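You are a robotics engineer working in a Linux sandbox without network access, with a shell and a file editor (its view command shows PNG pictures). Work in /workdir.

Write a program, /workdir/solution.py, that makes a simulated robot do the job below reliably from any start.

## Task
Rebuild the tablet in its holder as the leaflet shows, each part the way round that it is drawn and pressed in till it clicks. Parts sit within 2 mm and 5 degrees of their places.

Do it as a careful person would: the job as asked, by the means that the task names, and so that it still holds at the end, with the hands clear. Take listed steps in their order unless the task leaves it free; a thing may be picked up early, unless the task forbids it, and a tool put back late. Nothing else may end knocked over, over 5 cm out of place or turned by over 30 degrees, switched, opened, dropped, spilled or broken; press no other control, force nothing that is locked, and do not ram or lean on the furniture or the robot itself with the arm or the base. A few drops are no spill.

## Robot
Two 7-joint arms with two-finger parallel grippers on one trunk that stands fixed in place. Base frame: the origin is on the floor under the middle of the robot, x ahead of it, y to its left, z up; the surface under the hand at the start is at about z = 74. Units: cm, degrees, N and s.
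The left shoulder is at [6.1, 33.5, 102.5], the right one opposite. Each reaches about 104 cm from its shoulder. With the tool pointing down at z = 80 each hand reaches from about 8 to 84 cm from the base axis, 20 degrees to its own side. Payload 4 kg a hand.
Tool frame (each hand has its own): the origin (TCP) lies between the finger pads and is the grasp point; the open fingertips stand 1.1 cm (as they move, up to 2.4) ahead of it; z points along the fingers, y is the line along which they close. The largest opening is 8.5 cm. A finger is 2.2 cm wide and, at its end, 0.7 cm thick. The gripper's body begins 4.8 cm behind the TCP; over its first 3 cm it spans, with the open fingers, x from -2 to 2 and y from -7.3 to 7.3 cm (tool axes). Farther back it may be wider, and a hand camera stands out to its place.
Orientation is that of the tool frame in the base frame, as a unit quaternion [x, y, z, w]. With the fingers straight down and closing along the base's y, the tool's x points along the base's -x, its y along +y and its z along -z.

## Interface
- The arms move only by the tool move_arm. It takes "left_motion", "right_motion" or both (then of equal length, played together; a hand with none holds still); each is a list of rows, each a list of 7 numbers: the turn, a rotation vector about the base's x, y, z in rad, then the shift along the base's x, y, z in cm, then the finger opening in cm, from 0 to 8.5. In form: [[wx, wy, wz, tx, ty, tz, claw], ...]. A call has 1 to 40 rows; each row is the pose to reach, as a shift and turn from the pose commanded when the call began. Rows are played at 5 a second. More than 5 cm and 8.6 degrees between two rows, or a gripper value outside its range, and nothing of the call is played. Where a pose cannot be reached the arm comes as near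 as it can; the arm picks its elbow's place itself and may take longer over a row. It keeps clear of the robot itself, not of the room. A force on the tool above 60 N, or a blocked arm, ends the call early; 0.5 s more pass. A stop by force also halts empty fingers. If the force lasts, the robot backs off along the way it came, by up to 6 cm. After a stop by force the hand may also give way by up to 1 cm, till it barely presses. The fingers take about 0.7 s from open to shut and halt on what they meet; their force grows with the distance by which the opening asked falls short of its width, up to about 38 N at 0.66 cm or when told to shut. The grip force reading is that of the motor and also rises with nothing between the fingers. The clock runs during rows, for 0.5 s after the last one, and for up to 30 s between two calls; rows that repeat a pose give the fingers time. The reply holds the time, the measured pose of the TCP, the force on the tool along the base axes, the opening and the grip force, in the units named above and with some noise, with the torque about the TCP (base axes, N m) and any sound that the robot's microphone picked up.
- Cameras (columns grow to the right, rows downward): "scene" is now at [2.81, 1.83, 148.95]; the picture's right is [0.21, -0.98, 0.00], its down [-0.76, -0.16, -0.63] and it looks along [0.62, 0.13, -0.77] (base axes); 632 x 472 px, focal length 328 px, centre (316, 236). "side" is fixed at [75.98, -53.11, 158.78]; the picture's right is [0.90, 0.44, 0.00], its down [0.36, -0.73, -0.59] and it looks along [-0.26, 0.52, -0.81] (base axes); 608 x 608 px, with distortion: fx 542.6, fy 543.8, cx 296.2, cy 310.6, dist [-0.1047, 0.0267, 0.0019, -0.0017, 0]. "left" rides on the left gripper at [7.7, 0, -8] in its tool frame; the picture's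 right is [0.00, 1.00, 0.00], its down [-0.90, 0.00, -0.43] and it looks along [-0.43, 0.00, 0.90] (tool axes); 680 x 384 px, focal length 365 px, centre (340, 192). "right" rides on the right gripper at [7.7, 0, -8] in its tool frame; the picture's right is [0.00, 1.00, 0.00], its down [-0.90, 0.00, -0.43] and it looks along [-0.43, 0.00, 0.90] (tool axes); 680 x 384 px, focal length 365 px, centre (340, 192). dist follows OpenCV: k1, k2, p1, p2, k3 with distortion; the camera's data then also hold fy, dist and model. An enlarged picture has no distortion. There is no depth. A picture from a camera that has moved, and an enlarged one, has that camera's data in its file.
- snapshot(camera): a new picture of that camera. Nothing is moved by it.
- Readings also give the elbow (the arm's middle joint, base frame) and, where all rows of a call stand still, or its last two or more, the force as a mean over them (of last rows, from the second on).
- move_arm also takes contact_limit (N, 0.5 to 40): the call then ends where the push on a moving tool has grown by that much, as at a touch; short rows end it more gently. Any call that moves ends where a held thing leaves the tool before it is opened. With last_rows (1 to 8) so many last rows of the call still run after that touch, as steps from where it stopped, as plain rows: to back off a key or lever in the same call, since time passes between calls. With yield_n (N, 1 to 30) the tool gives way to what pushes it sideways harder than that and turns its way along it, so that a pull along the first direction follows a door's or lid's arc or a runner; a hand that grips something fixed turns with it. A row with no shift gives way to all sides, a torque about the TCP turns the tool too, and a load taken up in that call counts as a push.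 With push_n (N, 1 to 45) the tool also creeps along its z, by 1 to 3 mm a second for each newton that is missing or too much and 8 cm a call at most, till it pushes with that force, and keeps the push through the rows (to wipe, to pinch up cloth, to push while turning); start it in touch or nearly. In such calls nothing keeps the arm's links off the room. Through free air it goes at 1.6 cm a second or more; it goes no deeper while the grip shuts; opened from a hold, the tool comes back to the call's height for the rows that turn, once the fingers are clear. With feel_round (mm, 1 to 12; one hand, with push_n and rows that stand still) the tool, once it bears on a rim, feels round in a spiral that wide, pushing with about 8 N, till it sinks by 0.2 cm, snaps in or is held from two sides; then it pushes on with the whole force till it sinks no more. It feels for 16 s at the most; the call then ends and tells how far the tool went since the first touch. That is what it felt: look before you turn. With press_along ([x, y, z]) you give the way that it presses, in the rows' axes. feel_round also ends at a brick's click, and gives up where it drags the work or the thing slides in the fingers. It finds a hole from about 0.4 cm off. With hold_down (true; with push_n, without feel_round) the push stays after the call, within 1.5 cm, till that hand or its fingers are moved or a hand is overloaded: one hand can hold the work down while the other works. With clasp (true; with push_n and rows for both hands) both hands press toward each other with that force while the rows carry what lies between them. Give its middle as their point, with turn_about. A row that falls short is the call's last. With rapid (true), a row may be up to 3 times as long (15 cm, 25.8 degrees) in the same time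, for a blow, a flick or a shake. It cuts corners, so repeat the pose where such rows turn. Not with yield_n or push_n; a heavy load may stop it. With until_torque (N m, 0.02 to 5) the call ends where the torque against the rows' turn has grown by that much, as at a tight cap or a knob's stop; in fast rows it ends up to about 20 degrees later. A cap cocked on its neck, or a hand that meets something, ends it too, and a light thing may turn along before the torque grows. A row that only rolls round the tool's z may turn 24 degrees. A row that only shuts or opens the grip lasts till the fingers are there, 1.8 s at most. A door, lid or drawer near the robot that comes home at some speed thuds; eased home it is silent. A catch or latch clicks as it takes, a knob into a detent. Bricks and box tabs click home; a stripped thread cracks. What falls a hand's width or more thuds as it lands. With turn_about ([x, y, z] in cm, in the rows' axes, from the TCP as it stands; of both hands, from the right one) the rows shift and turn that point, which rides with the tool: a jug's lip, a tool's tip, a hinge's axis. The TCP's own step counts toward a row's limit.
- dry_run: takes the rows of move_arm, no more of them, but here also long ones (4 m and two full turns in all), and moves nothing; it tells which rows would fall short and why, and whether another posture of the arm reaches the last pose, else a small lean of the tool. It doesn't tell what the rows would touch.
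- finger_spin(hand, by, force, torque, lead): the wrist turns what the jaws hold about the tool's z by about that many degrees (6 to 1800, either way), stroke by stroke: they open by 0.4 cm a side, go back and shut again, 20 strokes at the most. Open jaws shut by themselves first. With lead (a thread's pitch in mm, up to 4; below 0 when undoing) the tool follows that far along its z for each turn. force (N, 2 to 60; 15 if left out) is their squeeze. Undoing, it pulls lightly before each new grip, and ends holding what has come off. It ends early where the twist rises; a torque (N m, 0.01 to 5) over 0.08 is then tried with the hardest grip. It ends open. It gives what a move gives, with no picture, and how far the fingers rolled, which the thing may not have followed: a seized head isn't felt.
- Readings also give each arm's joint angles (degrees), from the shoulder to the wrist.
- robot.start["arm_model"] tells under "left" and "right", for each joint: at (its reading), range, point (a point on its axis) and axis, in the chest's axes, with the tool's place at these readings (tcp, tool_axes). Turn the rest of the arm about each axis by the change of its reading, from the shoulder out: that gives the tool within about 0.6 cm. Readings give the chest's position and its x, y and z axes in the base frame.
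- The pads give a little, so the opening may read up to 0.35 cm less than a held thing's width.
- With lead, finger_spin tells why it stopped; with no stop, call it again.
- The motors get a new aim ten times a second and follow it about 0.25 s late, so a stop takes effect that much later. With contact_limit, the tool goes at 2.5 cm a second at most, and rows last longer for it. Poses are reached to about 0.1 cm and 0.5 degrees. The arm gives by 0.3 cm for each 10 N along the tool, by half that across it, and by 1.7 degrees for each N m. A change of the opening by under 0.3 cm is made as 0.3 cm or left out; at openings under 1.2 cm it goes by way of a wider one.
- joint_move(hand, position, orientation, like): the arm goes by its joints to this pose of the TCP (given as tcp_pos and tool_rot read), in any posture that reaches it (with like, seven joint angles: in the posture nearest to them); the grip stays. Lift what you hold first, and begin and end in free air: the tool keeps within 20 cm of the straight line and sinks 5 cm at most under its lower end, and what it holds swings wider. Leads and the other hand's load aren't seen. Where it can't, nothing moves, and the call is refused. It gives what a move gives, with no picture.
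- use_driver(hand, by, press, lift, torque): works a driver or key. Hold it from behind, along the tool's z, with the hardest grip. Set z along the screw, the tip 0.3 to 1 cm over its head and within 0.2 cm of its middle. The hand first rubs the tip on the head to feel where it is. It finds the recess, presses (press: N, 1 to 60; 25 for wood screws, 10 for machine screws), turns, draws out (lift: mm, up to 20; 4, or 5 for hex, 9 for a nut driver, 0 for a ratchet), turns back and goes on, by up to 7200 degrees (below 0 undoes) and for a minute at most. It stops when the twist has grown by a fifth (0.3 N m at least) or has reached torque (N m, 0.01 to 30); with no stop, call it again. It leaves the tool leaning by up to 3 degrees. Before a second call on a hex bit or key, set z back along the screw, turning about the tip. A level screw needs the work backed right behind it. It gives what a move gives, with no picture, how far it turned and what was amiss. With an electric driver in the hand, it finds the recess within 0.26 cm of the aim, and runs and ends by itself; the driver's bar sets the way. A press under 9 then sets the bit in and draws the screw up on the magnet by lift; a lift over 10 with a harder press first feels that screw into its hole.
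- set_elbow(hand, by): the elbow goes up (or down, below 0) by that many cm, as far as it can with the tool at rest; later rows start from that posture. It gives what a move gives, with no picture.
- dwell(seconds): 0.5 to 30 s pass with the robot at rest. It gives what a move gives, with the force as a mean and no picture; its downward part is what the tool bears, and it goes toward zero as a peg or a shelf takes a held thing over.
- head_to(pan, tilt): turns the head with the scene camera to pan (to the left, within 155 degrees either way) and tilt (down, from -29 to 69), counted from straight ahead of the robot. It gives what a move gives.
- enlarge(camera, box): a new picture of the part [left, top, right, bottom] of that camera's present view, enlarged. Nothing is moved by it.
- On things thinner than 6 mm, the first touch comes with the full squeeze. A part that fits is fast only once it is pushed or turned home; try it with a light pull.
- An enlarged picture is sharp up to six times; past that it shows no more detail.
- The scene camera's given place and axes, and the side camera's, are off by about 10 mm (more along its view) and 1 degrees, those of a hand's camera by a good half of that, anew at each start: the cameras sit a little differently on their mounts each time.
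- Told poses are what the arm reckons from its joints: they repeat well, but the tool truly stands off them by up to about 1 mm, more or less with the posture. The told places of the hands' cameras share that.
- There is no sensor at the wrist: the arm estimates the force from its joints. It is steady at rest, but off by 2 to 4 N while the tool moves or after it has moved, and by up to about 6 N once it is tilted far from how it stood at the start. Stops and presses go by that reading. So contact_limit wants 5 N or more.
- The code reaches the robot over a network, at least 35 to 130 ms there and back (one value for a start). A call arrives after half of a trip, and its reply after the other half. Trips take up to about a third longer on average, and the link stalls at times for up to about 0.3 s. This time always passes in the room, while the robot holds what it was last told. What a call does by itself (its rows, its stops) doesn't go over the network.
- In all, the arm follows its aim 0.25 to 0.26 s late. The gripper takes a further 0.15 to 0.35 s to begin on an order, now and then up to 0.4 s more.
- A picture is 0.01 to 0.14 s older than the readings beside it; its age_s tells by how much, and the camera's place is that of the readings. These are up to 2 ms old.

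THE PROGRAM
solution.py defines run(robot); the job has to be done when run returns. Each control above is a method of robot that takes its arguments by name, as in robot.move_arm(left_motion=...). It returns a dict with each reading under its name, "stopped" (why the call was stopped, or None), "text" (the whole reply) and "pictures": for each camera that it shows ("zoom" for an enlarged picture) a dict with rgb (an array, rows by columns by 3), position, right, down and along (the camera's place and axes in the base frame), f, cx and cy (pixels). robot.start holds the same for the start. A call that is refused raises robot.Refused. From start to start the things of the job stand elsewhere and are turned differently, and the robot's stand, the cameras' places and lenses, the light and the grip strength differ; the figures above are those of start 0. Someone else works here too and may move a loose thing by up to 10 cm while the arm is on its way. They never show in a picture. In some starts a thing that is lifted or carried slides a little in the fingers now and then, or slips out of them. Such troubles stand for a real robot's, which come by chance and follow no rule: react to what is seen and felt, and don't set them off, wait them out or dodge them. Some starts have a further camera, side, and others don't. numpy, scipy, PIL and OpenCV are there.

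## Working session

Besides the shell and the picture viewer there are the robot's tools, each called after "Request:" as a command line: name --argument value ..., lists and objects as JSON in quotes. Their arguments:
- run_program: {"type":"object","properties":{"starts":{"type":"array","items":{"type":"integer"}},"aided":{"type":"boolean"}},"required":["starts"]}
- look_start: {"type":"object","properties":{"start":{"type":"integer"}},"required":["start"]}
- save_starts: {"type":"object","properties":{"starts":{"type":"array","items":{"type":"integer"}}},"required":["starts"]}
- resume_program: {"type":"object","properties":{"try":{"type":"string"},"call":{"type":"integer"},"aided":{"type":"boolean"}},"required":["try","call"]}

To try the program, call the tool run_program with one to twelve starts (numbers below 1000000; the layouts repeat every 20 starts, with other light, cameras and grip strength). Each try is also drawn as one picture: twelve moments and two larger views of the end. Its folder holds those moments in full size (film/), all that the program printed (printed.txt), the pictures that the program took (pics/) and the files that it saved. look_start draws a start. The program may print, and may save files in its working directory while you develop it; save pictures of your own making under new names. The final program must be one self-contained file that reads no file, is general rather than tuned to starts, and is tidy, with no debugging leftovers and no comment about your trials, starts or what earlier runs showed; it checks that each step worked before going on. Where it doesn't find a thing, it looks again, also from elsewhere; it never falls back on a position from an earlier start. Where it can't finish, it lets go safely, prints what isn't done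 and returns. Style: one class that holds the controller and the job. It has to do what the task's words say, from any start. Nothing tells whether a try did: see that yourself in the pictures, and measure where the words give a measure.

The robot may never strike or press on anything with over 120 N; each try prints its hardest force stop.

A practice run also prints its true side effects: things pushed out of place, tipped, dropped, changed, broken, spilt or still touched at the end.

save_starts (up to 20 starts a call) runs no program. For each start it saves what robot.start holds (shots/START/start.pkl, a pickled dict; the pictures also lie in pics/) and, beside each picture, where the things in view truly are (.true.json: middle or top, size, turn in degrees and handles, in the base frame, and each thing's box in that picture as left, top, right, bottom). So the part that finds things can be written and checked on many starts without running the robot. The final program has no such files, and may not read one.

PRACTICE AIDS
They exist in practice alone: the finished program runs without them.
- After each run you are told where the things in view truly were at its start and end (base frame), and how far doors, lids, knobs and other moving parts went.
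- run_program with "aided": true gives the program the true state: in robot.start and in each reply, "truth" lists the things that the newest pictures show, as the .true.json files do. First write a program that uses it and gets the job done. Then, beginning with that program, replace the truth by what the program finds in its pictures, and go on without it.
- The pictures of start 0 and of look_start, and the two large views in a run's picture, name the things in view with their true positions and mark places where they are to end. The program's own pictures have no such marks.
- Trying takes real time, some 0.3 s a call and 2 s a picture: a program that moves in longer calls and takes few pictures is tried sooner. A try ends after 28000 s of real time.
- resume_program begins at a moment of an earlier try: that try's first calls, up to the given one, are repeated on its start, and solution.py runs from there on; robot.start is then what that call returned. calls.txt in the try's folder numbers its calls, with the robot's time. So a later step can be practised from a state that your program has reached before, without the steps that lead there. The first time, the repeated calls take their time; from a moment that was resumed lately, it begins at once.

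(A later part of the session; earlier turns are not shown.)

```bash
cd /workdir && cat src/b_vision.py
```

```text
# ---------------------------------------------------------------- pictures

def outline(shape, spacing):
    """Points along a shape's edge and their outward normals."""
    points, normals = [], []
    inner = shape.half - shape.corner
    for quarter, sign in enumerate(np.array([(1, 1), (-1, 1), (-1, -1), (1, -1)])):
        axis = quarter % 2
        count = int(round(2 * inner[1 - axis] / spacing))
        normal = np.eye(2)[axis] * sign
        for k in range(count):
            along = inner[1 - axis] * ((2 * k + 1) / count - 1)
            points.append(normal * shape.half + np.eye(2)[1 - axis] * along)
            normals.append(normal)
        count = int(np.ceil(1.5 * shape.corner / spacing))
        for k in range(count):
            angle = np.pi / 2 * (quarter + (k + 0.5) / count)
            normals.append(np.array([np.cos(angle), np.sin(angle)]))
            points.append(inner * sign + shape.corner * normals[-1])
    return shape.middle + np.reshape(points, (-1, 2)), np.reshape(normals, (-1, 2))


def outside(shape, points):
    """How far points lie outside a shape."""
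    beyond = abs(points - shape.middle) - shape.half + shape.corner
    return norm(np.maximum(beyond, 0), axis=-1) + np.minimum(beyond.max(-1), 0) - shape.corner


def edges_of(shapes):
    """Rows of point, normal, whether the edge is a side's foot, and the step in colour across it."""
    rows = []
    for index, shape in enumerate(shapes):
        under = [other for other in shapes[:index] if outside(other, shape.middle) < 0]
        step = np.log(np.add(under[-1].colour, 25) / np.add(shape.colour, 25)) if under else np.zeros(3)
        points, normals = outline(shape, 0.04 + 0.08 * np.sqrt(shape.half.sum()))
        bevel = 0.0 if shape.foot is None else 0.022
        rows += [[*(p - bevel * n), shape.top, *n, 0, 0, *step] for p, n in zip(points, normals)]
        if bevel:
            rows += [[*p, shape.foot + bevel, *n, 0, 1, *step] for p, n in zip(points, normals)]
    return np.array(rows)


def project(view, points):
    local = (np.asarray(points, float) - view.pose[:3, 3]) @ view.pose[:3, :3]
    return view.centre + view.f * local[..., :2] / np.maximum(local[..., 2:], 0.1)


def corners_of(thing, margin):
    return [(*(thing.half + margin) * (u, v), z) for u in (-1, 1) for v in (-1, 1) for z in (thing.foot, thing.height)]


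def hide(view, pose, points):
    """Marks the part of a picture that a body covers."""
    cv2.fillConvexPoly(view.clear, cv2.convexHull(project(view, carry_points(pose, points)).astype(np.int32)), 0)


def sample(image, pixels):
    pixels = (np.clip(pixels, -9, 9999) - 0.5).astype(np.float32)
    return cv2.remap(image, pixels[..., 0], pixels[..., 1], cv2.INTER_LINEAR)


def softened(view, place, size):
    """The picture, blurred by about `size` cm as seen at a place."""
    return cv2.GaussianBlur(view.rgb, (0, 0), max(0.5, size * view.f / norm(place - view.pose[:3, 3])))


def edge_profiles(views, edges, pose, reach):
    """For each edge point in sight: the contrast along a line across it, and how the pose moves it."""
    contrasts, slopes = [np.zeros((0, 41))], [np.zeros((0, 6))]
    for view in views:
        rays = edges[:, :3] - carry_points(inverse(pose), view.pose[:3, 3])
        facing = -np.sum(rays * edges[:, 3:6], 1) / norm(rays, axis=1)
        clear = sample(view.clear, project(view, carry_points(pose, edges[:, :3]))[None])[0] > 0.99
        keep = clear & ((edges[:, 6] == 0) | (facing > 0.2))
        if not keep.any():
            continue
        points, normals, rays = edges[keep, :3], edges[keep, 3:6], rays[keep]
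        lines = points[:, None] + normals[:, None] * (np.arange(-21, 22) * reach / 20)[:, None]
        blur = max(0.02, reach / 18)
        colours = sample(softened(view, pose[:3, 3], blur), project(view, carry_points(pose, lines)))
        steps = (colours[:, 2:] - colours[:, :-2]) / (colours.mean(axis=1, keepdims=True) + 25)
        contrast = norm(steps, axis=2) * max(blur, 0.8 * norm(rays, axis=1).mean() / view.f) / (reach / 10)
        wanted = edges[keep, None, 7:]
        alike = (np.sum(steps * wanted, 2) + 1e-9) / (norm(steps, axis=2) * norm(wanted, axis=2) + 1e-9)
        contrast *= np.clip(1.3 * alike, 0.15, 1)
        seen = normals - np.outer(np.sum(normals * rays, 1) / rays[:, 2], [0, 0, 1])
        contrasts.append(contrast)
        slopes.append(np.c_[seen, np.radians(np.cross(points, seen))])
    return np.vstack(contrasts), np.vstack(slopes)


def guesses(views, edges, pose, reach, angle):
    """The few shifts and turns of a pose, in its own plane, that put its edges on the most contrast."""
    contrast, slopes = edge_profiles(views, edges, pose, reach)
    if len(contrast) < 12:
        return []
    angle = min(angle, 0.7 * reach / max(abs(slopes[:, 5]).max(), 1e-3))
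    shifts = np.linspace(-0.8, 0.8, 25) * reach
    grid = np.array(list(itertools.product(shifts, shifts, np.linspace(-angle, angle, 13))))
    index = np.rint(grid @ slopes[:, [0, 1, 5]].T * 20 / reach).astype(int) + 21
    strength = np.pad(contrast / (contrast + 0.06), ((0, 0), (1, 1)), mode="mean")
    votes, best = strength[np.arange(len(strength)), np.clip(index, 0, 42)].sum(1), []
    enough = 0.8 * votes.max()
    while len(best) < 4 and votes.max() >= enough > 0:
        u, v, yaw = grid[votes.argmax()]
        best.append(pose @ shift(u, v) @ turn(z=yaw))
        votes[np.hypot(grid[:, 0] - u, grid[:, 1] - v) < max(0.1, 0.2 * reach)] = 0
    return best


def refine(views, edges, pose, reach, expected, spread):
    """Pulls a pose onto the nearest edges. Gives it with the share of edge points that then match."""
    spread = np.maximum(spread, 1e-4)
    for span in [reach / 3 ** k for k in range(1, 4) if reach / 3 ** k > 0.15] + [0.12, 0.1]:
        contrast, slopes = edge_profiles(views, edges, pose, span)
        if len(contrast) < 12:
            return pose, 0.0
        offsets, rows, step = np.linspace(-span, span, 41), np.arange(len(contrast)), np.zeros(6)
        peaks = contrast[:, 1:-1] * (contrast[:, 1:-1] >= contrast[:, :-2]) * (contrast[:, 1:-1] > contrast[:, 2:])
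        moved = to_vector(inverse(expected) @ pose)
        for width in np.array([0.4, 0.35, 0.3, 0.3, 0.3]) * span:
            near = np.exp(-0.5 * ((offsets[1:-1] - (slopes @ step)[:, None]) / (1.2 * width)) ** 2)
            best = (peaks * near).argmax(1) + 1
            before, peak, after = (contrast[rows, best + k] for k in (-1, 0, 1))
            between = np.clip((after - before) / (4 * peak - 2 * before - 2 * after + 1e-9), -1, 1)
            found = offsets[best] + between * span / 20
            weight = peak / (peak + 0.06) / (1 + ((found - slopes @ step) / width) ** 2) / (0.5 * span) ** 2
            step = np.linalg.solve(slopes.T * weight @ slopes + np.diag(spread ** -2.0),
                                   slopes.T * weight @ found - moved / spread ** 2)
        pose = pose @ from_vector(step)
    return pose, np.mean((abs(found - slopes @ step) < 0.04) * np.minimum(peak / 0.05, 1))


def best_of(fits):
    return max(fits, key=lambda entry: entry[1])


def fit(views, edges, pose, reach, spread):
    """The pose within `reach` that lays a thing's edges on those in the pictures, and how well (0 to 1).

    `spread` says how uncertain each of the pose's six values is.
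    """
    fits = [refine(views, edges, guess, reach, pose, spread)
            for guess in guesses(views, edges, pose, reach, 3 * spread[5])]
    return best_of(fits or [(pose, 0.0)])


def at_height(view, pose, height):
    """The pose slid along its line of sight to another height."""
    ray = pose[:3, 3] - view.pose[:3, 3]
    return shift(*ray * (height - pose[2, 3]) / ray[2]) @ pose


def locate(views, thing, guess, heights):
    """The pose and match of a thing, perhaps tilted, at any of some heights, from a guess in the first picture."""
    first, edges, top = views[0], thing.edges, shift(z=thing.shapes[0].top)

    def at(pose, height):
        return at_height(first, pose @ top, height + top[2, 3]) @ inverse(top)

    guess = best_of(fit([first], edges, at(guess, height), 0.4, [1, 1, 0, 0, 0, 4]) for height in heights[1::3])[0]
    starts = [at(guess, height) for height in heights]
    level, match = best_of(refine(views, edges, start, 0.9, start, [1, 1, 1, 0, 0, 4]) for start in starts)
    tilts = [(u, v) for u in (-22, 0, 22) for v in (-22, 0, 22) if match < 0.9]
    return best_of([(level, match + 0.08)] + [
        fit(views, edges, level @ top @ turn(*tilt) @ inverse(top), 0.5, [1, 1, 1, 12, 12, 5]) for tilt in tilts])


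def markings(views, thing, pose):
    """How well the markings on a part's face match at a pose (0 to 1)."""
    return refine(views, thing.edges[len(edges_of(thing.shapes[:1])):], pose, 0.1, pose, np.zeros(6))[1]


def stands_out(view, thing, pose):
    """Whether a face of a thing's plain colour lies at a pose and differs from what is on all four sides of it."""
    def colour(middle, half):
        points = carry_points(pose @ shift(*middle, thing.height), floor_grid(half, 20))
        return np.log(sample(view.rgb, project(view, points)).mean((0, 1)) + 25)

    inside = colour((0, 0), 0.6 * thing.half)
    steps = [abs(colour(way * (thing.half + 0.12), 0.6 * thing.half * abs(way[::-1])) - inside).max()
             for way in np.array([(1, 0), (0, 1), (-1, 0), (0, -1)])]
    return min(steps) > 0.2 and np.ptp(inside - np.log(np.add(thing.shapes[0].colour, 25))) < 0.55


def clutter(view, pose, half):
    """The share of a level rectangle in which a picture shows edges, as of mats, stands and rims."""
    light = np.log(softened(view, pose[:3, 3], 0.08) + 25)
    edges = np.float32(cv2.morphologyEx(light, cv2.MORPH_GRADIENT, np.ones((3, 3))).max(2) > 0.1) * view.clear
    return sample(edges, project(view, carry_points(pose, floor_grid(half, 6)))).mean()


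def features(image):
    """Edge directions regardless of sign, and colour regardless of brightness."""
    light = np.log(cv2.GaussianBlur(image, (0, 0), 0.6) + 25)
    gx, gy = (cv2.Sobel(light, cv2.CV_32F, *order, scale=1 / 8) for order in ((1, 0), (0, 1)))
    square = np.sum(gx * gx + gy * gy, 2)
    direction = np.dstack([np.sum(gx * gx - gy * gy, 2), np.sum(2 * gx * gy, 2)]) / (square + 0.01)[..., None]
    colour = np.dstack([light[..., 0] - light[..., 1], light[..., 2] - light[..., :2].mean(2)])
    return cv2.GaussianBlur(direction, (0, 0), 0.8), colour


def comes_along(before, after, thing, pose):
    """Whether what lies round a part has risen with the hand from one picture to the next."""
    grid = floor_grid(thing.half + 2.5, 8)
    ground, rise = carry_points(pose, grid), after.tool @ inverse(before.tool)

    def edges(view, points):
        pixels = project(view, points)
        clear = cv2.erode(sample(view.clear, pixels), np.ones((5, 5))) > 0.99
        return features(sample(softened(view, pose[:3, 3], 0.06), pixels))[0] * clear[..., None]

    hide(before, pose, corners_of(thing, 0.25))
    hide(after, rise @ pose, corners_of(thing, 0.25))
    stayed, rose = (np.sum(edges(before, ground) * edges(after, points))
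                    for points in (ground, carry_points(rise, ground)))
    LOGRISE(stayed, rose)
    return rose > 1.5 * stayed + 10


def floor_grid(half, scale):
    u, v = (np.arange(-round(h * scale), round(h * scale) + 1) / scale for h in half)
    return np.dstack([*np.meshgrid(u, v), np.zeros((len(v), len(u)))])


def drawing(shapes, scale):
    """A thing's picture from above, and the mask of its footprint."""
    grid = floor_grid(shapes[0].half + 4 / scale, scale)[..., :2]
    image, covers = np.full((*grid.shape[:2], 3), GREY, np.float32), []
    for shape in shapes:
        covers.append(outside(shape, grid) * scale)
        image += (np.clip(0.5 - covers[-1], 0, 1)[..., None] * (shape.colour - image)).astype(np.float32)
    return image, (covers[0] < 2).astype(np.float32), (covers[0] < -1).astype(np.float32)


def search(views, shapes, middle, radius, span=360):
    """The likeliest level poses of a thing within `radius` of `middle`, as (score, pose), best first."""
    size, top = norm(shapes[0].half), shapes[0].top
    scale = min(14.0, 26 / size ** 0.7)
    image, footprint, body = drawing(shapes, scale)
    direction, colour = features(image)
    direction, colour = direction * footprint[..., None], colour * body[..., None]
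    grid = floor_grid([radius + size] * 2, scale) + [0, 0, top]
    images = [softened(view, middle, 0.35 / scale) for view in views]

    def match(picture, pattern):
        return cv2.matchTemplate(picture, np.ascontiguousarray(pattern), cv2.TM_CCORR)

    found = []
    for yaw in np.arange(0, min(span, 90), 10 if size < 2.5 else 5):
        frame = shift(*middle) @ turn(z=yaw)
        above, clear = np.zeros(grid.shape, np.float32), np.zeros(grid.shape[:2], np.float32)
        for view, rgb in zip(views, images):
            pixels = project(view, carry_points(frame, grid))
            fresh = (sample(view.clear, pixels) > 0.99) & (clear == 0)
            above[fresh], clear[fresh] = sample(rgb, pixels)[fresh], 1
        seen_direction, seen_colour = features(above)
        seen_direction *= cv2.erode(clear, np.ones((7, 7)))[..., None]
        for quarter in range(max(1, span // 90)):
            lines, tint, wide, inner = (np.rot90(a, -quarter) for a in (direction, colour, footprint, body))
            energy = match(np.sum(seen_direction ** 2, 2), wide) + 0.1 * np.sum(lines ** 2)
            score = match(seen_direction, lines * (-1) ** quarter) / np.sqrt(energy * np.sum(lines ** 2))
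            unlike = match(np.sum(seen_colour ** 2, 2), inner) - 2 * match(seen_colour, tint) + np.sum(tint ** 2)
            score -= 0.8 * np.sqrt(np.maximum(unlike, 0) / inner.sum()) / (1 + norm(tint) / np.sqrt(inner.sum()))
            for _ in range(4):
                _, value, _, spot = cv2.minMaxLoc(score)
                place = (np.array(spot) - (np.array(score.shape[::-1]) - 1) / 2) / scale
                found.append((value, frame @ shift(*place) @ turn(z=90 * quarter)))
                cv2.circle(score, spot, int(shapes[0].half.min() * scale) + 1, -9, -1)
    best = []
    for value, pose in sorted(found, key=lambda entry: -entry[0]):
        if all(norm(pose[:2, 3] - other[:2, 3]) > shapes[0].half.min() for _, other in best):
            best.append((value, pose))
    return best[:6]


def changes(before, after, height):
    """The patches, on a level at that height, in which two pictures from about one place differ.

    Also marks them in the later picture.
    """
    rows, columns = after.clear.shape
    pixels = np.dstack(np.meshgrid(np.arange(2 * columns), np.arange(2 * rows))) / 2 + 0.25
    rays = np.dstack([(pixels - after.centre) / after.f, np.ones(pixels.shape[:2])]) @ after.pose[:3, :3].T
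    places = after.pose[:3, 3] + rays * (height - after.pose[2, 3]) / np.minimum(rays[..., 2:], -0.2)
    old, new = (np.log(sample(cv2.GaussianBlur(view.rgb, (0, 0), 1.2), project(view, places)) + 25)
                for view in (before, after))
    clear = sample(before.clear, project(before, places)) * sample(after.clear, pixels) > 0.99
    white = np.log(240 + 25)
    fair = clear & (np.maximum(old, new).max(2) < white)
    for channel in range(3):
        was, now = (np.float64(image[fair, channel][::7]) for image in (old, new))
        exposure = np.polyfit(was, now, 2, w=1 / (0.04 + abs(now - was - np.median(now - was))))
        ceiling = min(white, np.polyval(exposure, white))
        old[..., channel] = np.minimum(np.polyval(exposure, old[..., channel]), ceiling)
        new[..., channel] = np.minimum(new[..., channel], ceiling)
    cell = (after.pose[2, 3] - height) / after.f / 2
    flicker = 0.25 * cv2.morphologyEx(old, cv2.MORPH_GRADIENT, np.ones((9, 9))).max(2)  # of thin lines and edges
    excess = abs(new - old).max(2) - flicker
    changed = cv2.morphologyEx(np.uint8(clear & (excess > 0.06)), cv2.MORPH_OPEN, np.ones((5, 5)))
    after.changed = np.float32(cv2.dilate(changed, np.ones((3, 3))))[::2, ::2]
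    count, labels = cv2.connectedComponents(cv2.dilate(changed, np.ones((13, 13))))
    patches = [places[(labels == label) & (changed > 0)] for label in range(1, count)]
    return [Record(area=len(points) * cell ** 2, place=(points.min(0) + points.max(0)) / 2,
                   radius=np.ptp(points, axis=0).max() / 2) for points in patches]
```

```bash
cd /workdir && cat src/b_zparts.py && sed -n 1,330p src/c_job.py
```

```text
# ---------------------------------------------------------------- the tablet and its parts

def part(name, shapes, span=360, across="uv", low=-0.05, clear=0.3, presses=((0, 0),), spread=0.0,
         foot=0.0, likeness=0.72):
    """A kind of part, and how it is handled.

    span: the turn after which it looks the same; across: the axes along which the jaws may close;
    low: the fingertips' height over its foot when they hold it; clear: their height over its base when
    they let go; presses: where to press it in; spread: the opening for drawing it along by its top;
    likeness: the least match of its edges that counts as finding it.
    """
    return Record(name=name, shapes=shapes, edges=edges_of(shapes), span=span, across=across, low=low,
                  clear=clear, presses=presses, spread=spread, foot=foot, likeness=likeness,
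                  half=shapes[0].half, height=max(shape.top for shape in shapes))


def lies_of(thing):
    """The ways in which a part can lie, each as a kind of its own: face up, face down, and on an edge."""
    body, (width, depth), height = thing.shapes[0], 2 * thing.half, thing.height
    back = box(0, 0, width, depth, height, body.colour, body.corner, height - body.top)
    edges = [box(0, 0, length, body.top, tall, body.colour, 0, 0) for length, tall in {(width, depth), (depth, width)}
             if body.top > 0.15 * tall and length < 8]
    return [thing, part(thing.name, [back], min(thing.span, 180), "vu" if depth < width else "uv"),
            *[part(thing.name, [edge], 180, "u") for edge in edges]]


def block_round(thing, pose):
    """The upright block that a tilted part fills, with some room below it, and that block's pose."""
    corners = carry_points(inverse(levelled(pose)) @ pose, corners_of(thing, 0))
    low, high = corners.min(0) - (0, 0, 0.3), corners.max(0)
    width, depth, height = high - low
    block = part(thing.name, [box(0, 0, width, depth, (height + thing.height + 0.3) / 2, GREY)])
    return block, levelled(pose) @ shift(*(low + high)[:2] / 2, low[2])


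BOARD = part("main board", [
    box(0, 0, 11.2, 2.6, 0.12, GREEN, 0.1), box(4.3, 0, 0.8, 1.6, 0.35, CREAM),
    box(-2.6, 0, 3.03, 1.63, 0.4, GOLD), box(-2.6, 0, 2.7, 1.3, 0.41, DARK),
    box(1.4, 0, 1.83, 1.63, 0.4, GOLD), box(1.4, 0, 1.5, 1.3, 0.41, DARK)],
    across="v", low=-0.3, clear=0.42, presses=((-0.4, 0), (-2.6, 0), (1.4, 0)), spread=3.3)
WIDE_SHIELD = part("wide shield", shield_shapes(3.4), 180, clear=0.36)
SMALL_SHIELD = part("small shield", shield_shapes(2.2), 180, "v", clear=0.36)
LARGE_CAMERA = part("large camera", camera_shapes(1.4, 0.48, 0.6, SILVER), 90, "u", 0.02)
SMALL_CAMERA = part("small camera", camera_shapes(1.0, 0.4, 0.5, GOLD), 90, "u")
MOTOR = part("vibration motor", [disc(0, 0, 0.6, 0.4, SILVER, 0), disc(0, 0, 0.42, 0.4, RED)], 1)
READER = part("card reader", [
    box(0, 0, 2.23, 1.43, 0.28, CREAM, 0.1, 0), box(0, 0, 2.02, 1.22, 0.38, SILVER),
    *[box(u, v, 0.5, 0.14, 0.4, DARK) for u in (-0.5, 0.5) for v in (-0.26, 0.26)]], 180, "v", -0.17)
ANTENNA = part("antenna", [
    box(0, 0, 2.4, 0.9, 0.4, ORANGE, 0.1, 0), *[box(0.3 * k, 0, 0.13, 0.66, 0.4, GOLD) for k in range(-3, 4)]],
    180, "v")
CHARGER = part("charging board", [
    box(0, 0, 2.4, 2.0, 0.12, BLUE, 0.1), box(-0.6, 0, 0.7, 1.9, 0.46, DARK),
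    box(0.73, 0, 0.84, 0.84, 0.42, SILVER, 0.1)], across="v", low=-0.25)
SOCKET = part("headphone socket", [
    box(0, 0, 1.6, 1.2, 0.55, BLUE, 0.1, 0), box(0.52, 0, 0.48, 1.08, 0.55, SILVER),
    *[box(u, 0, 0.16, 0.28, 0.55, GOLD) for u in (-0.6, -0.3, 0)]], low=0.08, clear=0.44)
SPEAKER = part("loudspeaker", [
    box(0, 0, 2.2, 3.0, 0.6, DARK, 0.25, 0), box(0, 0, 1.8, 2.6, 0.6, GREY, 0.25)], 180, "u", 0.12, 0.44)
BATTERY = part("battery", [
    box(0, 0, 5.42, 7.42, 0.46, DARK, 0.1, 0.04), box(0, 3.22, 5.26, 0.82, 0.5, GOLD),
    box(0, -2.52, 3.0, 1.22, 0.5, SILVER)],
    across="u", low=0.0, clear=0.54, presses=((0, 0), (0, 2), (0, -2)), spread=3.3)
PLATE = part("white plate", [
    box(0, 0, 9.0, 2.6, 0.4, CREAM, 0.3, 0), *[box(0.4 * k, 0, 0.12, 1.8, 0.4, GREY) for k in range(-3, 4)]],
    180, "v", clear=0.25, presses=((0, 0), (-3, 0), (3, 0)), spread=6.0)
WINDOW = part("camera window", [
    box(0, 0, 2.0, 2.0, 0.4, SILVER, 0.4, 0), disc(0, 0, 0.7, 0.4, BLACK)], 90, clear=0.25)
COVER = part("back cover", [  # its origin lies on its upper face
    box(0, 0, 20.36, 12.56, -0.05, TEAL, 0.9), disc(-8, 4.4, 0.6, 0, DARK), box(0, -2.2, 8.8, 2.4, 0, (55, 105, 92))],
    presses=((0, 0.6), (-5, 1), (5, 1)), spread=8.5, foot=-0.65, likeness=0.55)
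for ribbed in (ANTENNA, PLATE):  # evenly spaced ribs would also match one rib further on
    ribbed.edges = edges_of([*ribbed.shapes[:2], ribbed.shapes[-1]])
THICKNESS, NEAR_EDGE, FAR_EDGE = 0.65, np.array([0, -6.1, -0.65]), np.array([0, 6.28, -0.5])

POCKETS = [(BOARD, -0.8, 4.2), (LARGE_CAMERA, -8, 4.4), (SMALL_CAMERA, 6, 4.5), (MOTOR, -8, -0.5),
           (READER, -8, 1.9), (ANTENNA, 8, -0.9), (CHARGER, 8.2, 1.6), (SOCKET, 8.4, 4.5),
           (SPEAKER, -8, -3.8), (SPEAKER, 8, -3.8), (BATTERY, -3.1, -1.5), (BATTERY, 3.1, -1.5)]
FLOOR = box(0, 0, 19.8, 12.0, 0, (150, 152, 152), 0.6)
TRACES = [box(u, -0.7, 0.25, 6.0, 0, ORANGE) for u in (-6.4, 6.4)]
MARKS = [box(u, v, 0.53, 0.28, 0, GOLD) for _, u, v in POCKETS]
SCREWS = [disc(u, v, 0.15, 0.02, (230, 230, 230))
          for u, v in ((-6.6, 1), (-9.3, 0.4), (-6.6, -5.2), (0, -5.6), (6.6, -5.2), (6.4, 3), (9.4, 3.3))]
TABLET = part("tablet", [
    box(0, 0, 21.2, 13.4, 0, ORANGE), box(0, 0, 20.4, 12.6, 0.37, DARK, 0.9), FLOOR, *TRACES,
    *[box(u, v, *(2 * p.half + rim), 0, colour) for p, u, v in POCKETS for rim, colour in ((0.3, DARK), (0, GREY))],
    *MARKS])
TABLET.edges = edges_of([FLOOR, *TRACES, *MARKS, *SCREWS])[len(edges_of([FLOOR])):]
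TABLET.edges = TABLET.edges[(abs(abs(TABLET.edges[:, 0]) - 6.4) > 0.1) | (abs(TABLET.edges[:, 4]) < 0.99)]

# The leaflet's steps: a part, what it goes into, and its place there.
STEPS = [(thing, TABLET, shift(u, v)) for thing, u, v in POCKETS]
STEPS[1:1] = [(WIDE_SHIELD, BOARD, shift(-2.6, 0, 0.12)), (SMALL_SHIELD, BOARD, shift(1.4, 0, 0.12))]
STEPS += [(COVER, TABLET, shift(z=0.87)), (PLATE, COVER, shift(0, -2.2)), (WINDOW, COVER, shift(-8, 4.4))]

STAND, PEDESTAL, MAT, TABLE = 1.3, -0.45, -1.37, -1.95  # where loose parts lie, from the tablet's floor
DETENT = 0.1                                # a part lies this high in its place until it is pressed in


# ---------------------------------------------------------------- the robot

DOWN = turn(y=180)
SIDEWAYS = turn(x=-90) @ turn(z=180)  # the fingers point along v and close upright
SHOULDER, WRIST = np.array([6.1, 33.5, 102.5]), 31.0
EASY_REACH, FULL_REACH = 72.0, 73.35   # from the shoulder to the wrist
HOME_JOINTS = [-30, 20, -25, 105, 12, 58, 70]
CORNER = 1.08                          # from a fingertip's middle to its corners
HOVER, CARRY = 4.5, 1.6                # heights for looking and for carrying
CAMERA_OVER, CAMERA_UNDER = 62, -52    # the steepest leans that keep a hand off the table
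ATTEMPTS = 24


def tip(width):
    """How far the fingertips stand ahead of the TCP at an opening."""
    return 2.4 - 5.715 + np.sqrt(5.715 ** 2 - ((width - 1.4) / 2) ** 2)


def tips_at(lean, width, offset):
    """A leaning tool pose with the fingertips' lowest corner at the origin's height, `offset` beside it."""
    side = 1 if lean >= 0 else -1
    return shift(side * offset) @ turn(y=lean) @ DOWN @ shift(side * CORNER, 0, -tip(width))


def lowest(tool, width):
    """The height of the fingertips' lowest point."""
    corners = [(x * CORNER, y * (width / 2 + 0.3), tip(width)) for x in (-1, 1) for y in (-1, 1)]
    return carry_points(tool, corners)[:, 2].min()


def grip_on(thing, axis, flip, lean, low, roll=0):
    """The tool's pose, in a part's frame, for gripping it across an axis, and the part's width there."""
    width, slope = 2 * thing.half["uv".index(axis)], np.tan(np.radians(max(abs(lean), 1)))
    pose = turn(z=flip + 90 * (axis == "u")) @ shift(z=low - width / 2 * np.sin(np.radians(abs(roll)))) @ turn(x=roll)
    return pose @ tips_at(lean, width, min(CORNER, 0.15 * (1 / slope - slope))), width


def cost_of(*plans):
    return sum(np.inf if plan is None else plan.cost for plan in plans)


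class Setback(Exception):
    """A step went wrong; it may be tried again."""


class Rebuild:
    """The controller of both arms, and the job."""

    def __init__(self, robot):
        self.robot, self.reply = robot, robot.dwell(seconds=0.5)
        self.hands = [self.new_hand("left", 1), self.new_hand("right", -1)]
        self.poses = {}        # the tablet, and the parts that are in it
        self.loose = {step[0].name: [] for step in STEPS}  # where the other parts were seen lying
        self.holder = None     # the tablet's pose at the start
        self.done = []         # the steps that are finished
        self.clicks = 0        # parts heard to click in, less those heard to pop out
        self.work = self.new_work()

    @staticmethod
    def new_work():
        """What is known about the step in hand."""
        return Record(last_seen=None,      # where its part was lost sight of
                      before=None,         # the table as it looked before that part was touched
                      astray=np.zeros(3),  # where the part lay when it was last found again
                      tries=0,             # how often it has been found there
                      stuck=False,         # whether drawing it into its place has failed
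                      popped=False)        # whether any part has popped out

    def new_hand(self, name, side):
        hand = Record(name=name, side=side, shoulder=SHOULDER * [1, side, 1], claw=8.5, eye=np.eye(4),
                      floor=76.0, parked=False, held=None)
        hand.aim, hand.plain = self.tool(hand), self.robot.snapshot(camera=name)["pictures"][name]
        hand.mount = inverse(hand.aim) @ self.told_camera(hand.plain)
        return hand

    # ------------------------------------------------------------ moving

    def tool(self, hand):
        pose = shift(*self.reply[hand.name + "_tcp_pos"])
        pose[:3, :3] = Rotation.from_quat(self.reply[hand.name + "_tool_rot"]).as_matrix()
        return pose

    def width(self, hand):
        return self.reply[hand.name + "_grip_width"]

    def force(self, hand):
        return np.array(self.reply[hand.name + "_force"])

    def holds(self, hand):
        return self.reply[hand.name + "_grip_force"] > 4 and self.width(hand) > hand.claw + 0.1

    @staticmethod
    def posture(hand, pose):
        """A tool pose as position, swing from straight down and spin, and the spin as the wrist has it."""
        axis = np.cross([0, 0, -1], pose[:3, 2])
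        swing = axis * np.degrees(np.arccos(np.clip(-pose[2, 2], -1, 1))) / max(norm(axis), 1e-9)
        arm = pose[:3, 3] - WRIST * pose[:3, 2] - hand.shoulder
        bearing = np.degrees(np.arctan2(arm[1], arm[0]))
        wrist = (hand.side * (yaw_of(turn(*-swing) @ pose @ DOWN) - bearing) + 25) % 360 - 25
        return np.r_[pose[:3, 3], swing, bearing + hand.side * wrist], wrist

    @staticmethod
    def stretch(hand, pose):
        return norm(pose[:3, 3] - WRIST * pose[:3, 2] - hand.shoulder)

    def reaches(self, hand, pose, reach=EASY_REACH):
        return self.stretch(hand, pose) <= reach and 5 <= self.posture(hand, pose)[1] <= 305

    def listen(self, reply):
        for line in reply["text"].splitlines():
            if line.startswith("heard"):
                self.clicks += line.count("snap") - line.count("pop")
                self.work.popped |= "pop" in line
        return reply

    def play(self, hand, rows, **options):
        """Plays (pose, opening) rows. The pose last commanded is kept in hand.aim."""
        hand.parked = False
        for first in range(0, len(rows), 40):
            motion = [[*Rotation.from_matrix((pose @ inverse(hand.aim))[:3, :3]).as_rotvec().tolist(),
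                       *(pose[:3, 3] - hand.aim[:3, 3]).tolist(), float(np.clip(claw, 0, 8.5))]
                      for pose, claw in rows[first:first + 40]]
            self.reply = self.listen(self.robot.move_arm(**{hand.name + "_motion": motion}, **options))
            hand.aim, hand.claw = rows[first:first + 40][-1]
            miss = to_vector(inverse(hand.aim) @ self.tool(hand))
            astray = (norm(miss[:3]) > 1 or norm(miss[3:]) > 3) and norm(self.force(hand)) < 4
            if self.reply["stopped"] or astray or "short" in self.reply["text"]:
                hand.aim = self.tool(hand)
                raise Setback(f"the {hand.name} arm stopped: {self.reply['stopped'] or 'out of reach'}")

    def path(self, hand, start, *targets, pace=4.0, claw=None):
        """Rows that lead straight from a pose through the targets."""
        rows, here = [], self.posture(hand, start)[0]
        for target in targets:
            way = self.posture(hand, target)[0] - here
            count = int(max(norm(way[:3]) / pace, np.hypot(norm(way[3:6]), way[6]) / 7.5)) + 1
            for k in range(1, count + 1):
                at = here + way * k / count
                rows.append((from_vector(at[:6]) @ turn(z=at[6]) @ DOWN, hand.claw if claw is None else claw))
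            here = here + way
        return rows

    def move(self, hand, *targets, pace=4.0, claw=None, rest=1, **options):
        rows = self.path(hand, hand.aim, *targets, pace=pace, claw=claw)
        self.play(hand, rows + rows[-1:] * rest, **options)

    def feel(self, hand, target, limit=7):
        """Moves gently to a pose or till the hand meets something. Gives whether it got there."""
        with suppress(Setback):
            self.move(hand, target, pace=0.35, contact_limit=limit)
            return True
        return False

    def travel(self, hand, target, claw=None):
        """Takes an empty hand to a pose: up first, across, then down."""
        for other in self.hands:
            if other is not hand and other.held is None:
                self.park(other)
        if np.allclose(hand.aim, target, atol=0.003) and claw in (None, hand.claw):
            return
        safe = hand.floor + HOVER + 2
        up, down = ([shift(z=safe - pose[2, 3]) @ pose] if pose[2, 3] < safe - 1 else [] for pose in (hand.aim, target))
        rows = self.path(hand, hand.aim, *up) + self.path(hand, *(up or [hand.aim]), *down, target, claw=claw)
        self.play(hand, rows + rows[-1:])

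    def lift(self, hand):
        """Raises an empty hand from what it touches, gently at first; a stop on the way does not end that."""
        start = shift(z=max(0, self.tool(hand)[2, 3] - hand.aim[2, 3])) @ hand.aim
        for _ in range(3):
            with suppress(Setback):
                rows = self.path(hand, hand.aim, shift(z=0.8) @ start, pace=0.4)
                rows += self.path(hand, shift(z=0.8) @ start, shift(z=HOVER) @ start)
                return self.play(hand, rows + rows[-1:])

    def park(self, hand):
        """Takes a hand up and aside, into a posture with room for its wrist either way."""
        if hand.parked:
            return
        home = shift(40, 44 * hand.side, 102) @ turn(z=90 * hand.side) @ DOWN
        if hand.aim[2, 3] < 96:
            aside = shift(48, 28 * hand.side, 100) @ shift(*-hand.aim[:3, 3]) @ hand.aim
            with suppress(Setback):
                self.move(hand, shift(z=3) @ hand.aim, home if hand.aim[2, 2] < -0.8 else aside)
        self.reply = self.listen(self.robot.joint_move(
            hand=hand.name, position=home[:3, 3].tolist(), like=HOME_JOINTS,
            orientation=Rotation.from_matrix(home[:3, :3]).as_quat().tolist()))
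        hand.aim, hand.parked = home, True

    def leaned(self, hand, pose, pivot, least=0):
        """The pose, tipped about a point towards the shoulder just so far that the arm reaches it."""
        away = np.r_[pivot[:2] - hand.shoulder[:2], 0]
        axis = np.cross(away, [0, 0, 1]) / norm(away)
        for angle in range(least, 62, 2):
            tipped = shift(*pivot) @ turn(*axis * angle) @ shift(*-pivot) @ pose
            if self.reaches(hand, tipped):
                return tipped
        raise Setback("a place is out of reach")

    def nearer_hand(self, place):
        return min(self.hands, key=lambda hand: norm(place - hand.shoulder))

    # ------------------------------------------------------------ looking

    @staticmethod
    def told_camera(picture):
        pose = shift(*picture["position"])
        axes = np.array([picture["right"], picture["down"], picture["along"]]).T
        pose[:3, :3] = Rotation.from_matrix(axes).as_matrix()
        return pose

    def look(self, hand, thing=None, pose=None, margin=0.6):
        """A picture from a hand's camera, enlarged on a thing if one is given, with the fingers masked."""
        if thing is None:
            picture = self.listen(self.robot.snapshot(camera=hand.name))["pictures"][hand.name]
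        else:
            plain = hand.plain
            size = np.array(plain["rgb"].shape[1::-1], float)
            whole = Record(pose=self.tool(hand) @ hand.mount @ hand.eye, f=plain["f"], centre=size / 2)
            pixels = np.clip(project(whole, carry_points(pose, corners_of(thing, margin))), 0, size)
            half = size / 2 * np.clip(max(np.ptp(pixels, axis=0) / size), 1 / 6, 1)
            middle = np.clip((pixels.min(0) + pixels.max(0)) / 2, half, size - half)
            frame = np.r_[middle - half, middle + half].tolist()
            picture = self.listen(self.robot.enlarge(camera=hand.name, box=frame))["pictures"]["zoom"]
        tool = self.told_camera(picture) @ inverse(hand.mount)
        tool[:3, 3] = self.reply[hand.name + "_tcp_pos"]
        view = Record(rgb=np.asarray(picture["rgb"], np.float32), tool=tool, pose=tool @ hand.mount @ hand.eye,
                      f=picture["f"], centre=np.array([picture["cx"], picture["cy"]]))
        view.clear = np.pad(np.ones(np.subtract(view.rgb.shape[:2], 8), np.float32), 4)
        gap = max(self.width(hand), 0) / 2
        for side in (-1, 1):
            hide(view, tool, [(x * wide, side * y, tip(2 * gap) + 0.1 - back) for x in (-1, 1)
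                              for back, wide, thick in ((0, 1.2, 0.9), (3.7, 1.3, 1.7), (7.0, 1.5, 3.0))
                              for y in (gap - 0.05, gap + thick)])
        return view

    def above(self, hand, place, distance, spin=180, lean=0):
        """A tool pose with the camera over a place."""
        camera = hand.mount @ hand.eye
        pose = (shift(*place) @ turn(z=hand.side * spin) @ DOWN
                @ shift(*-camera[:3, 3] + distance * np.array([0.25, 0, -0.97])))
        return self.leaned(hand, pose, place, lean)

    def beside(self, hand, over):
        """A second stand for a camera, a little way from a tool pose."""
        ways = [np.r_[(over[:3, :3] @ way)[:2], 0] for way in ((-6, 0, 0), (1, -6, 0), (1, 6, 0))]
        return min((shift(*way) @ over for way in ways if norm(way) > 4),
                   key=lambda stand: abs(self.stretch(hand, stand) - 50))

    def view_from_above(self, hand, place, distance, spin=180, lean=0):
        """Brings a hand's camera over a place, and takes a picture."""
        self.travel(hand, self.above(hand, place, distance, spin, lean), claw=8.5)
        return self.look(hand)

    # ------------------------------------------------------------ the tablet and the cameras

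    def find_tablet(self):
        for place in np.array([(60, 6, 76), (60, 24, 76), (60, -16, 76), (46, 4, 76)], float):
            view = self.view_from_above(self.nearer_hand(place), place, 36)
            score, pose = search([view], TABLET.shapes, place, 22)[0]
            if score > 0.4:
                self.poses[TABLET.name] = pose
                return
        raise Setback("the tablet is not to be seen")

    def calibrate(self, hand):
        """Finds how a hand's camera really sits, from views of the empty tablet and a touch of its floor."""
        sightings, tablet = [], self.poses[TABLET.name]
        for spin, lean in ((180, 0), (250, 0), (180, 24), (100, 0), (30, 0)):
            view = self.view_from_above(hand, tablet[:3, 3], 22, spin, lean)
            guess = search([view], TABLET.shapes, tablet[:3, 3], 4)[0][1]
            pose, match = best_of(fit([view], TABLET.edges, at_height(view, guess, height), 0.5, [1, 1, 1, 1, 1, 2])
                                  for height in guess[2, 3] + np.arange(-2, 2.1, 0.5))
            if match > 0.5:
                sightings.append((view.tool @ hand.mount, inverse(view.pose) @ pose))
                tablet = self.solve_eye(hand, sightings, tablet)
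        if len(sightings) < 3:
            raise Setback("the tablet's marks are not to be seen")
        touch = self.pressing_pose(hand, tablet @ shift(-3.1 * hand.side, -2.5), 0.5)
        self.travel(hand, shift(z=1) @ touch, claw=0.5)
        self.move(hand, shift(z=-0.6) @ touch, pace=0.25)
        felt = tablet[2, 3] + self.tool(hand)[2, 3] - touch[2, 3]
        if felt - tablet[2, 3] < -0.45:
            felt = None
        self.move(hand, shift(z=HOVER) @ touch)
        self.poses[TABLET.name] = self.holder = self.solve_eye(hand, sightings, tablet, felt)
        hand.floor = self.holder[2, 3]

    @staticmethod
    def solve_eye(hand, sightings, tablet, floor=None):
        def misfit(values):
            eye, pose = from_vector(values[:6]), shift(*values[6:9]) @ turn(z=values[9])
            errors = [to_vector(inverse(pose) @ told @ eye @ seen) / [0.04, 0.04, 0.05, 0.2, 0.2, 0.07]
                      for told, seen in sightings]
            return np.r_[np.ravel(errors), values[:6], 0 if floor is None else (values[8] - floor) / 0.01]

        values = least_squares(misfit, np.r_[to_vector(hand.eye), tablet[:3, 3], yaw_of(tablet)], loss="soft_l1").x
        hand.eye = from_vector(values[:6])
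        return shift(*values[6:9]) @ turn(z=values[9])

    def refresh(self, hand, base, thing=None, pose=None):
        """Notes where a base is, as this hand sees it in its present posture, past a part at a pose."""
        edges, known = base.edges, self.poses[base.name]
        if base is BOARD:  # the shields hide too much of it
            inside = inverse(self.poses[TABLET.name]) @ known
            self.poses[base.name] = self.refresh(hand, TABLET, thing, pose) @ inside
            return self.poses[base.name]
        for other, into, seat in self.done:
            if into is base:
                edges = edges[outside(other.shapes[0], edges[:, :2] - seat[:2, 3]) > 0.1]
        view = self.look(hand, base, known)
        if thing is not None:
            hide(view, pose, corners_of(thing, 0.15))
        known = levelled(known, hand.floor + (STEPS[-3][2][2, 3] if base is COVER else 0))
        seen, match = best_of(fit([view], edges, known, reach, [0.3, 0.3, 0.04, 0, 0, 0.3]) for reach in (0.25, 0.8))
        if match > 0.5:
            self.poses[base.name] = seen
        return self.poses[base.name]

    # ------------------------------------------------------------ finding parts

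    def missing(self, thing):
        needed = sum(step[0] is thing for step in STEPS[len(self.done):])
        return needed - len(self.loose[thing.name])

    def as_drawn(self, thing, pose):
        """Of the poses in which a part looks the same, the first from the way it is drawn."""
        turned, slack = yaw_of(pose) - yaw_of(self.poses[TABLET.name]), min(thing.span, 90) / 2
        return pose @ turn(z=(turned + slack) % thing.span - slack - turned)
```

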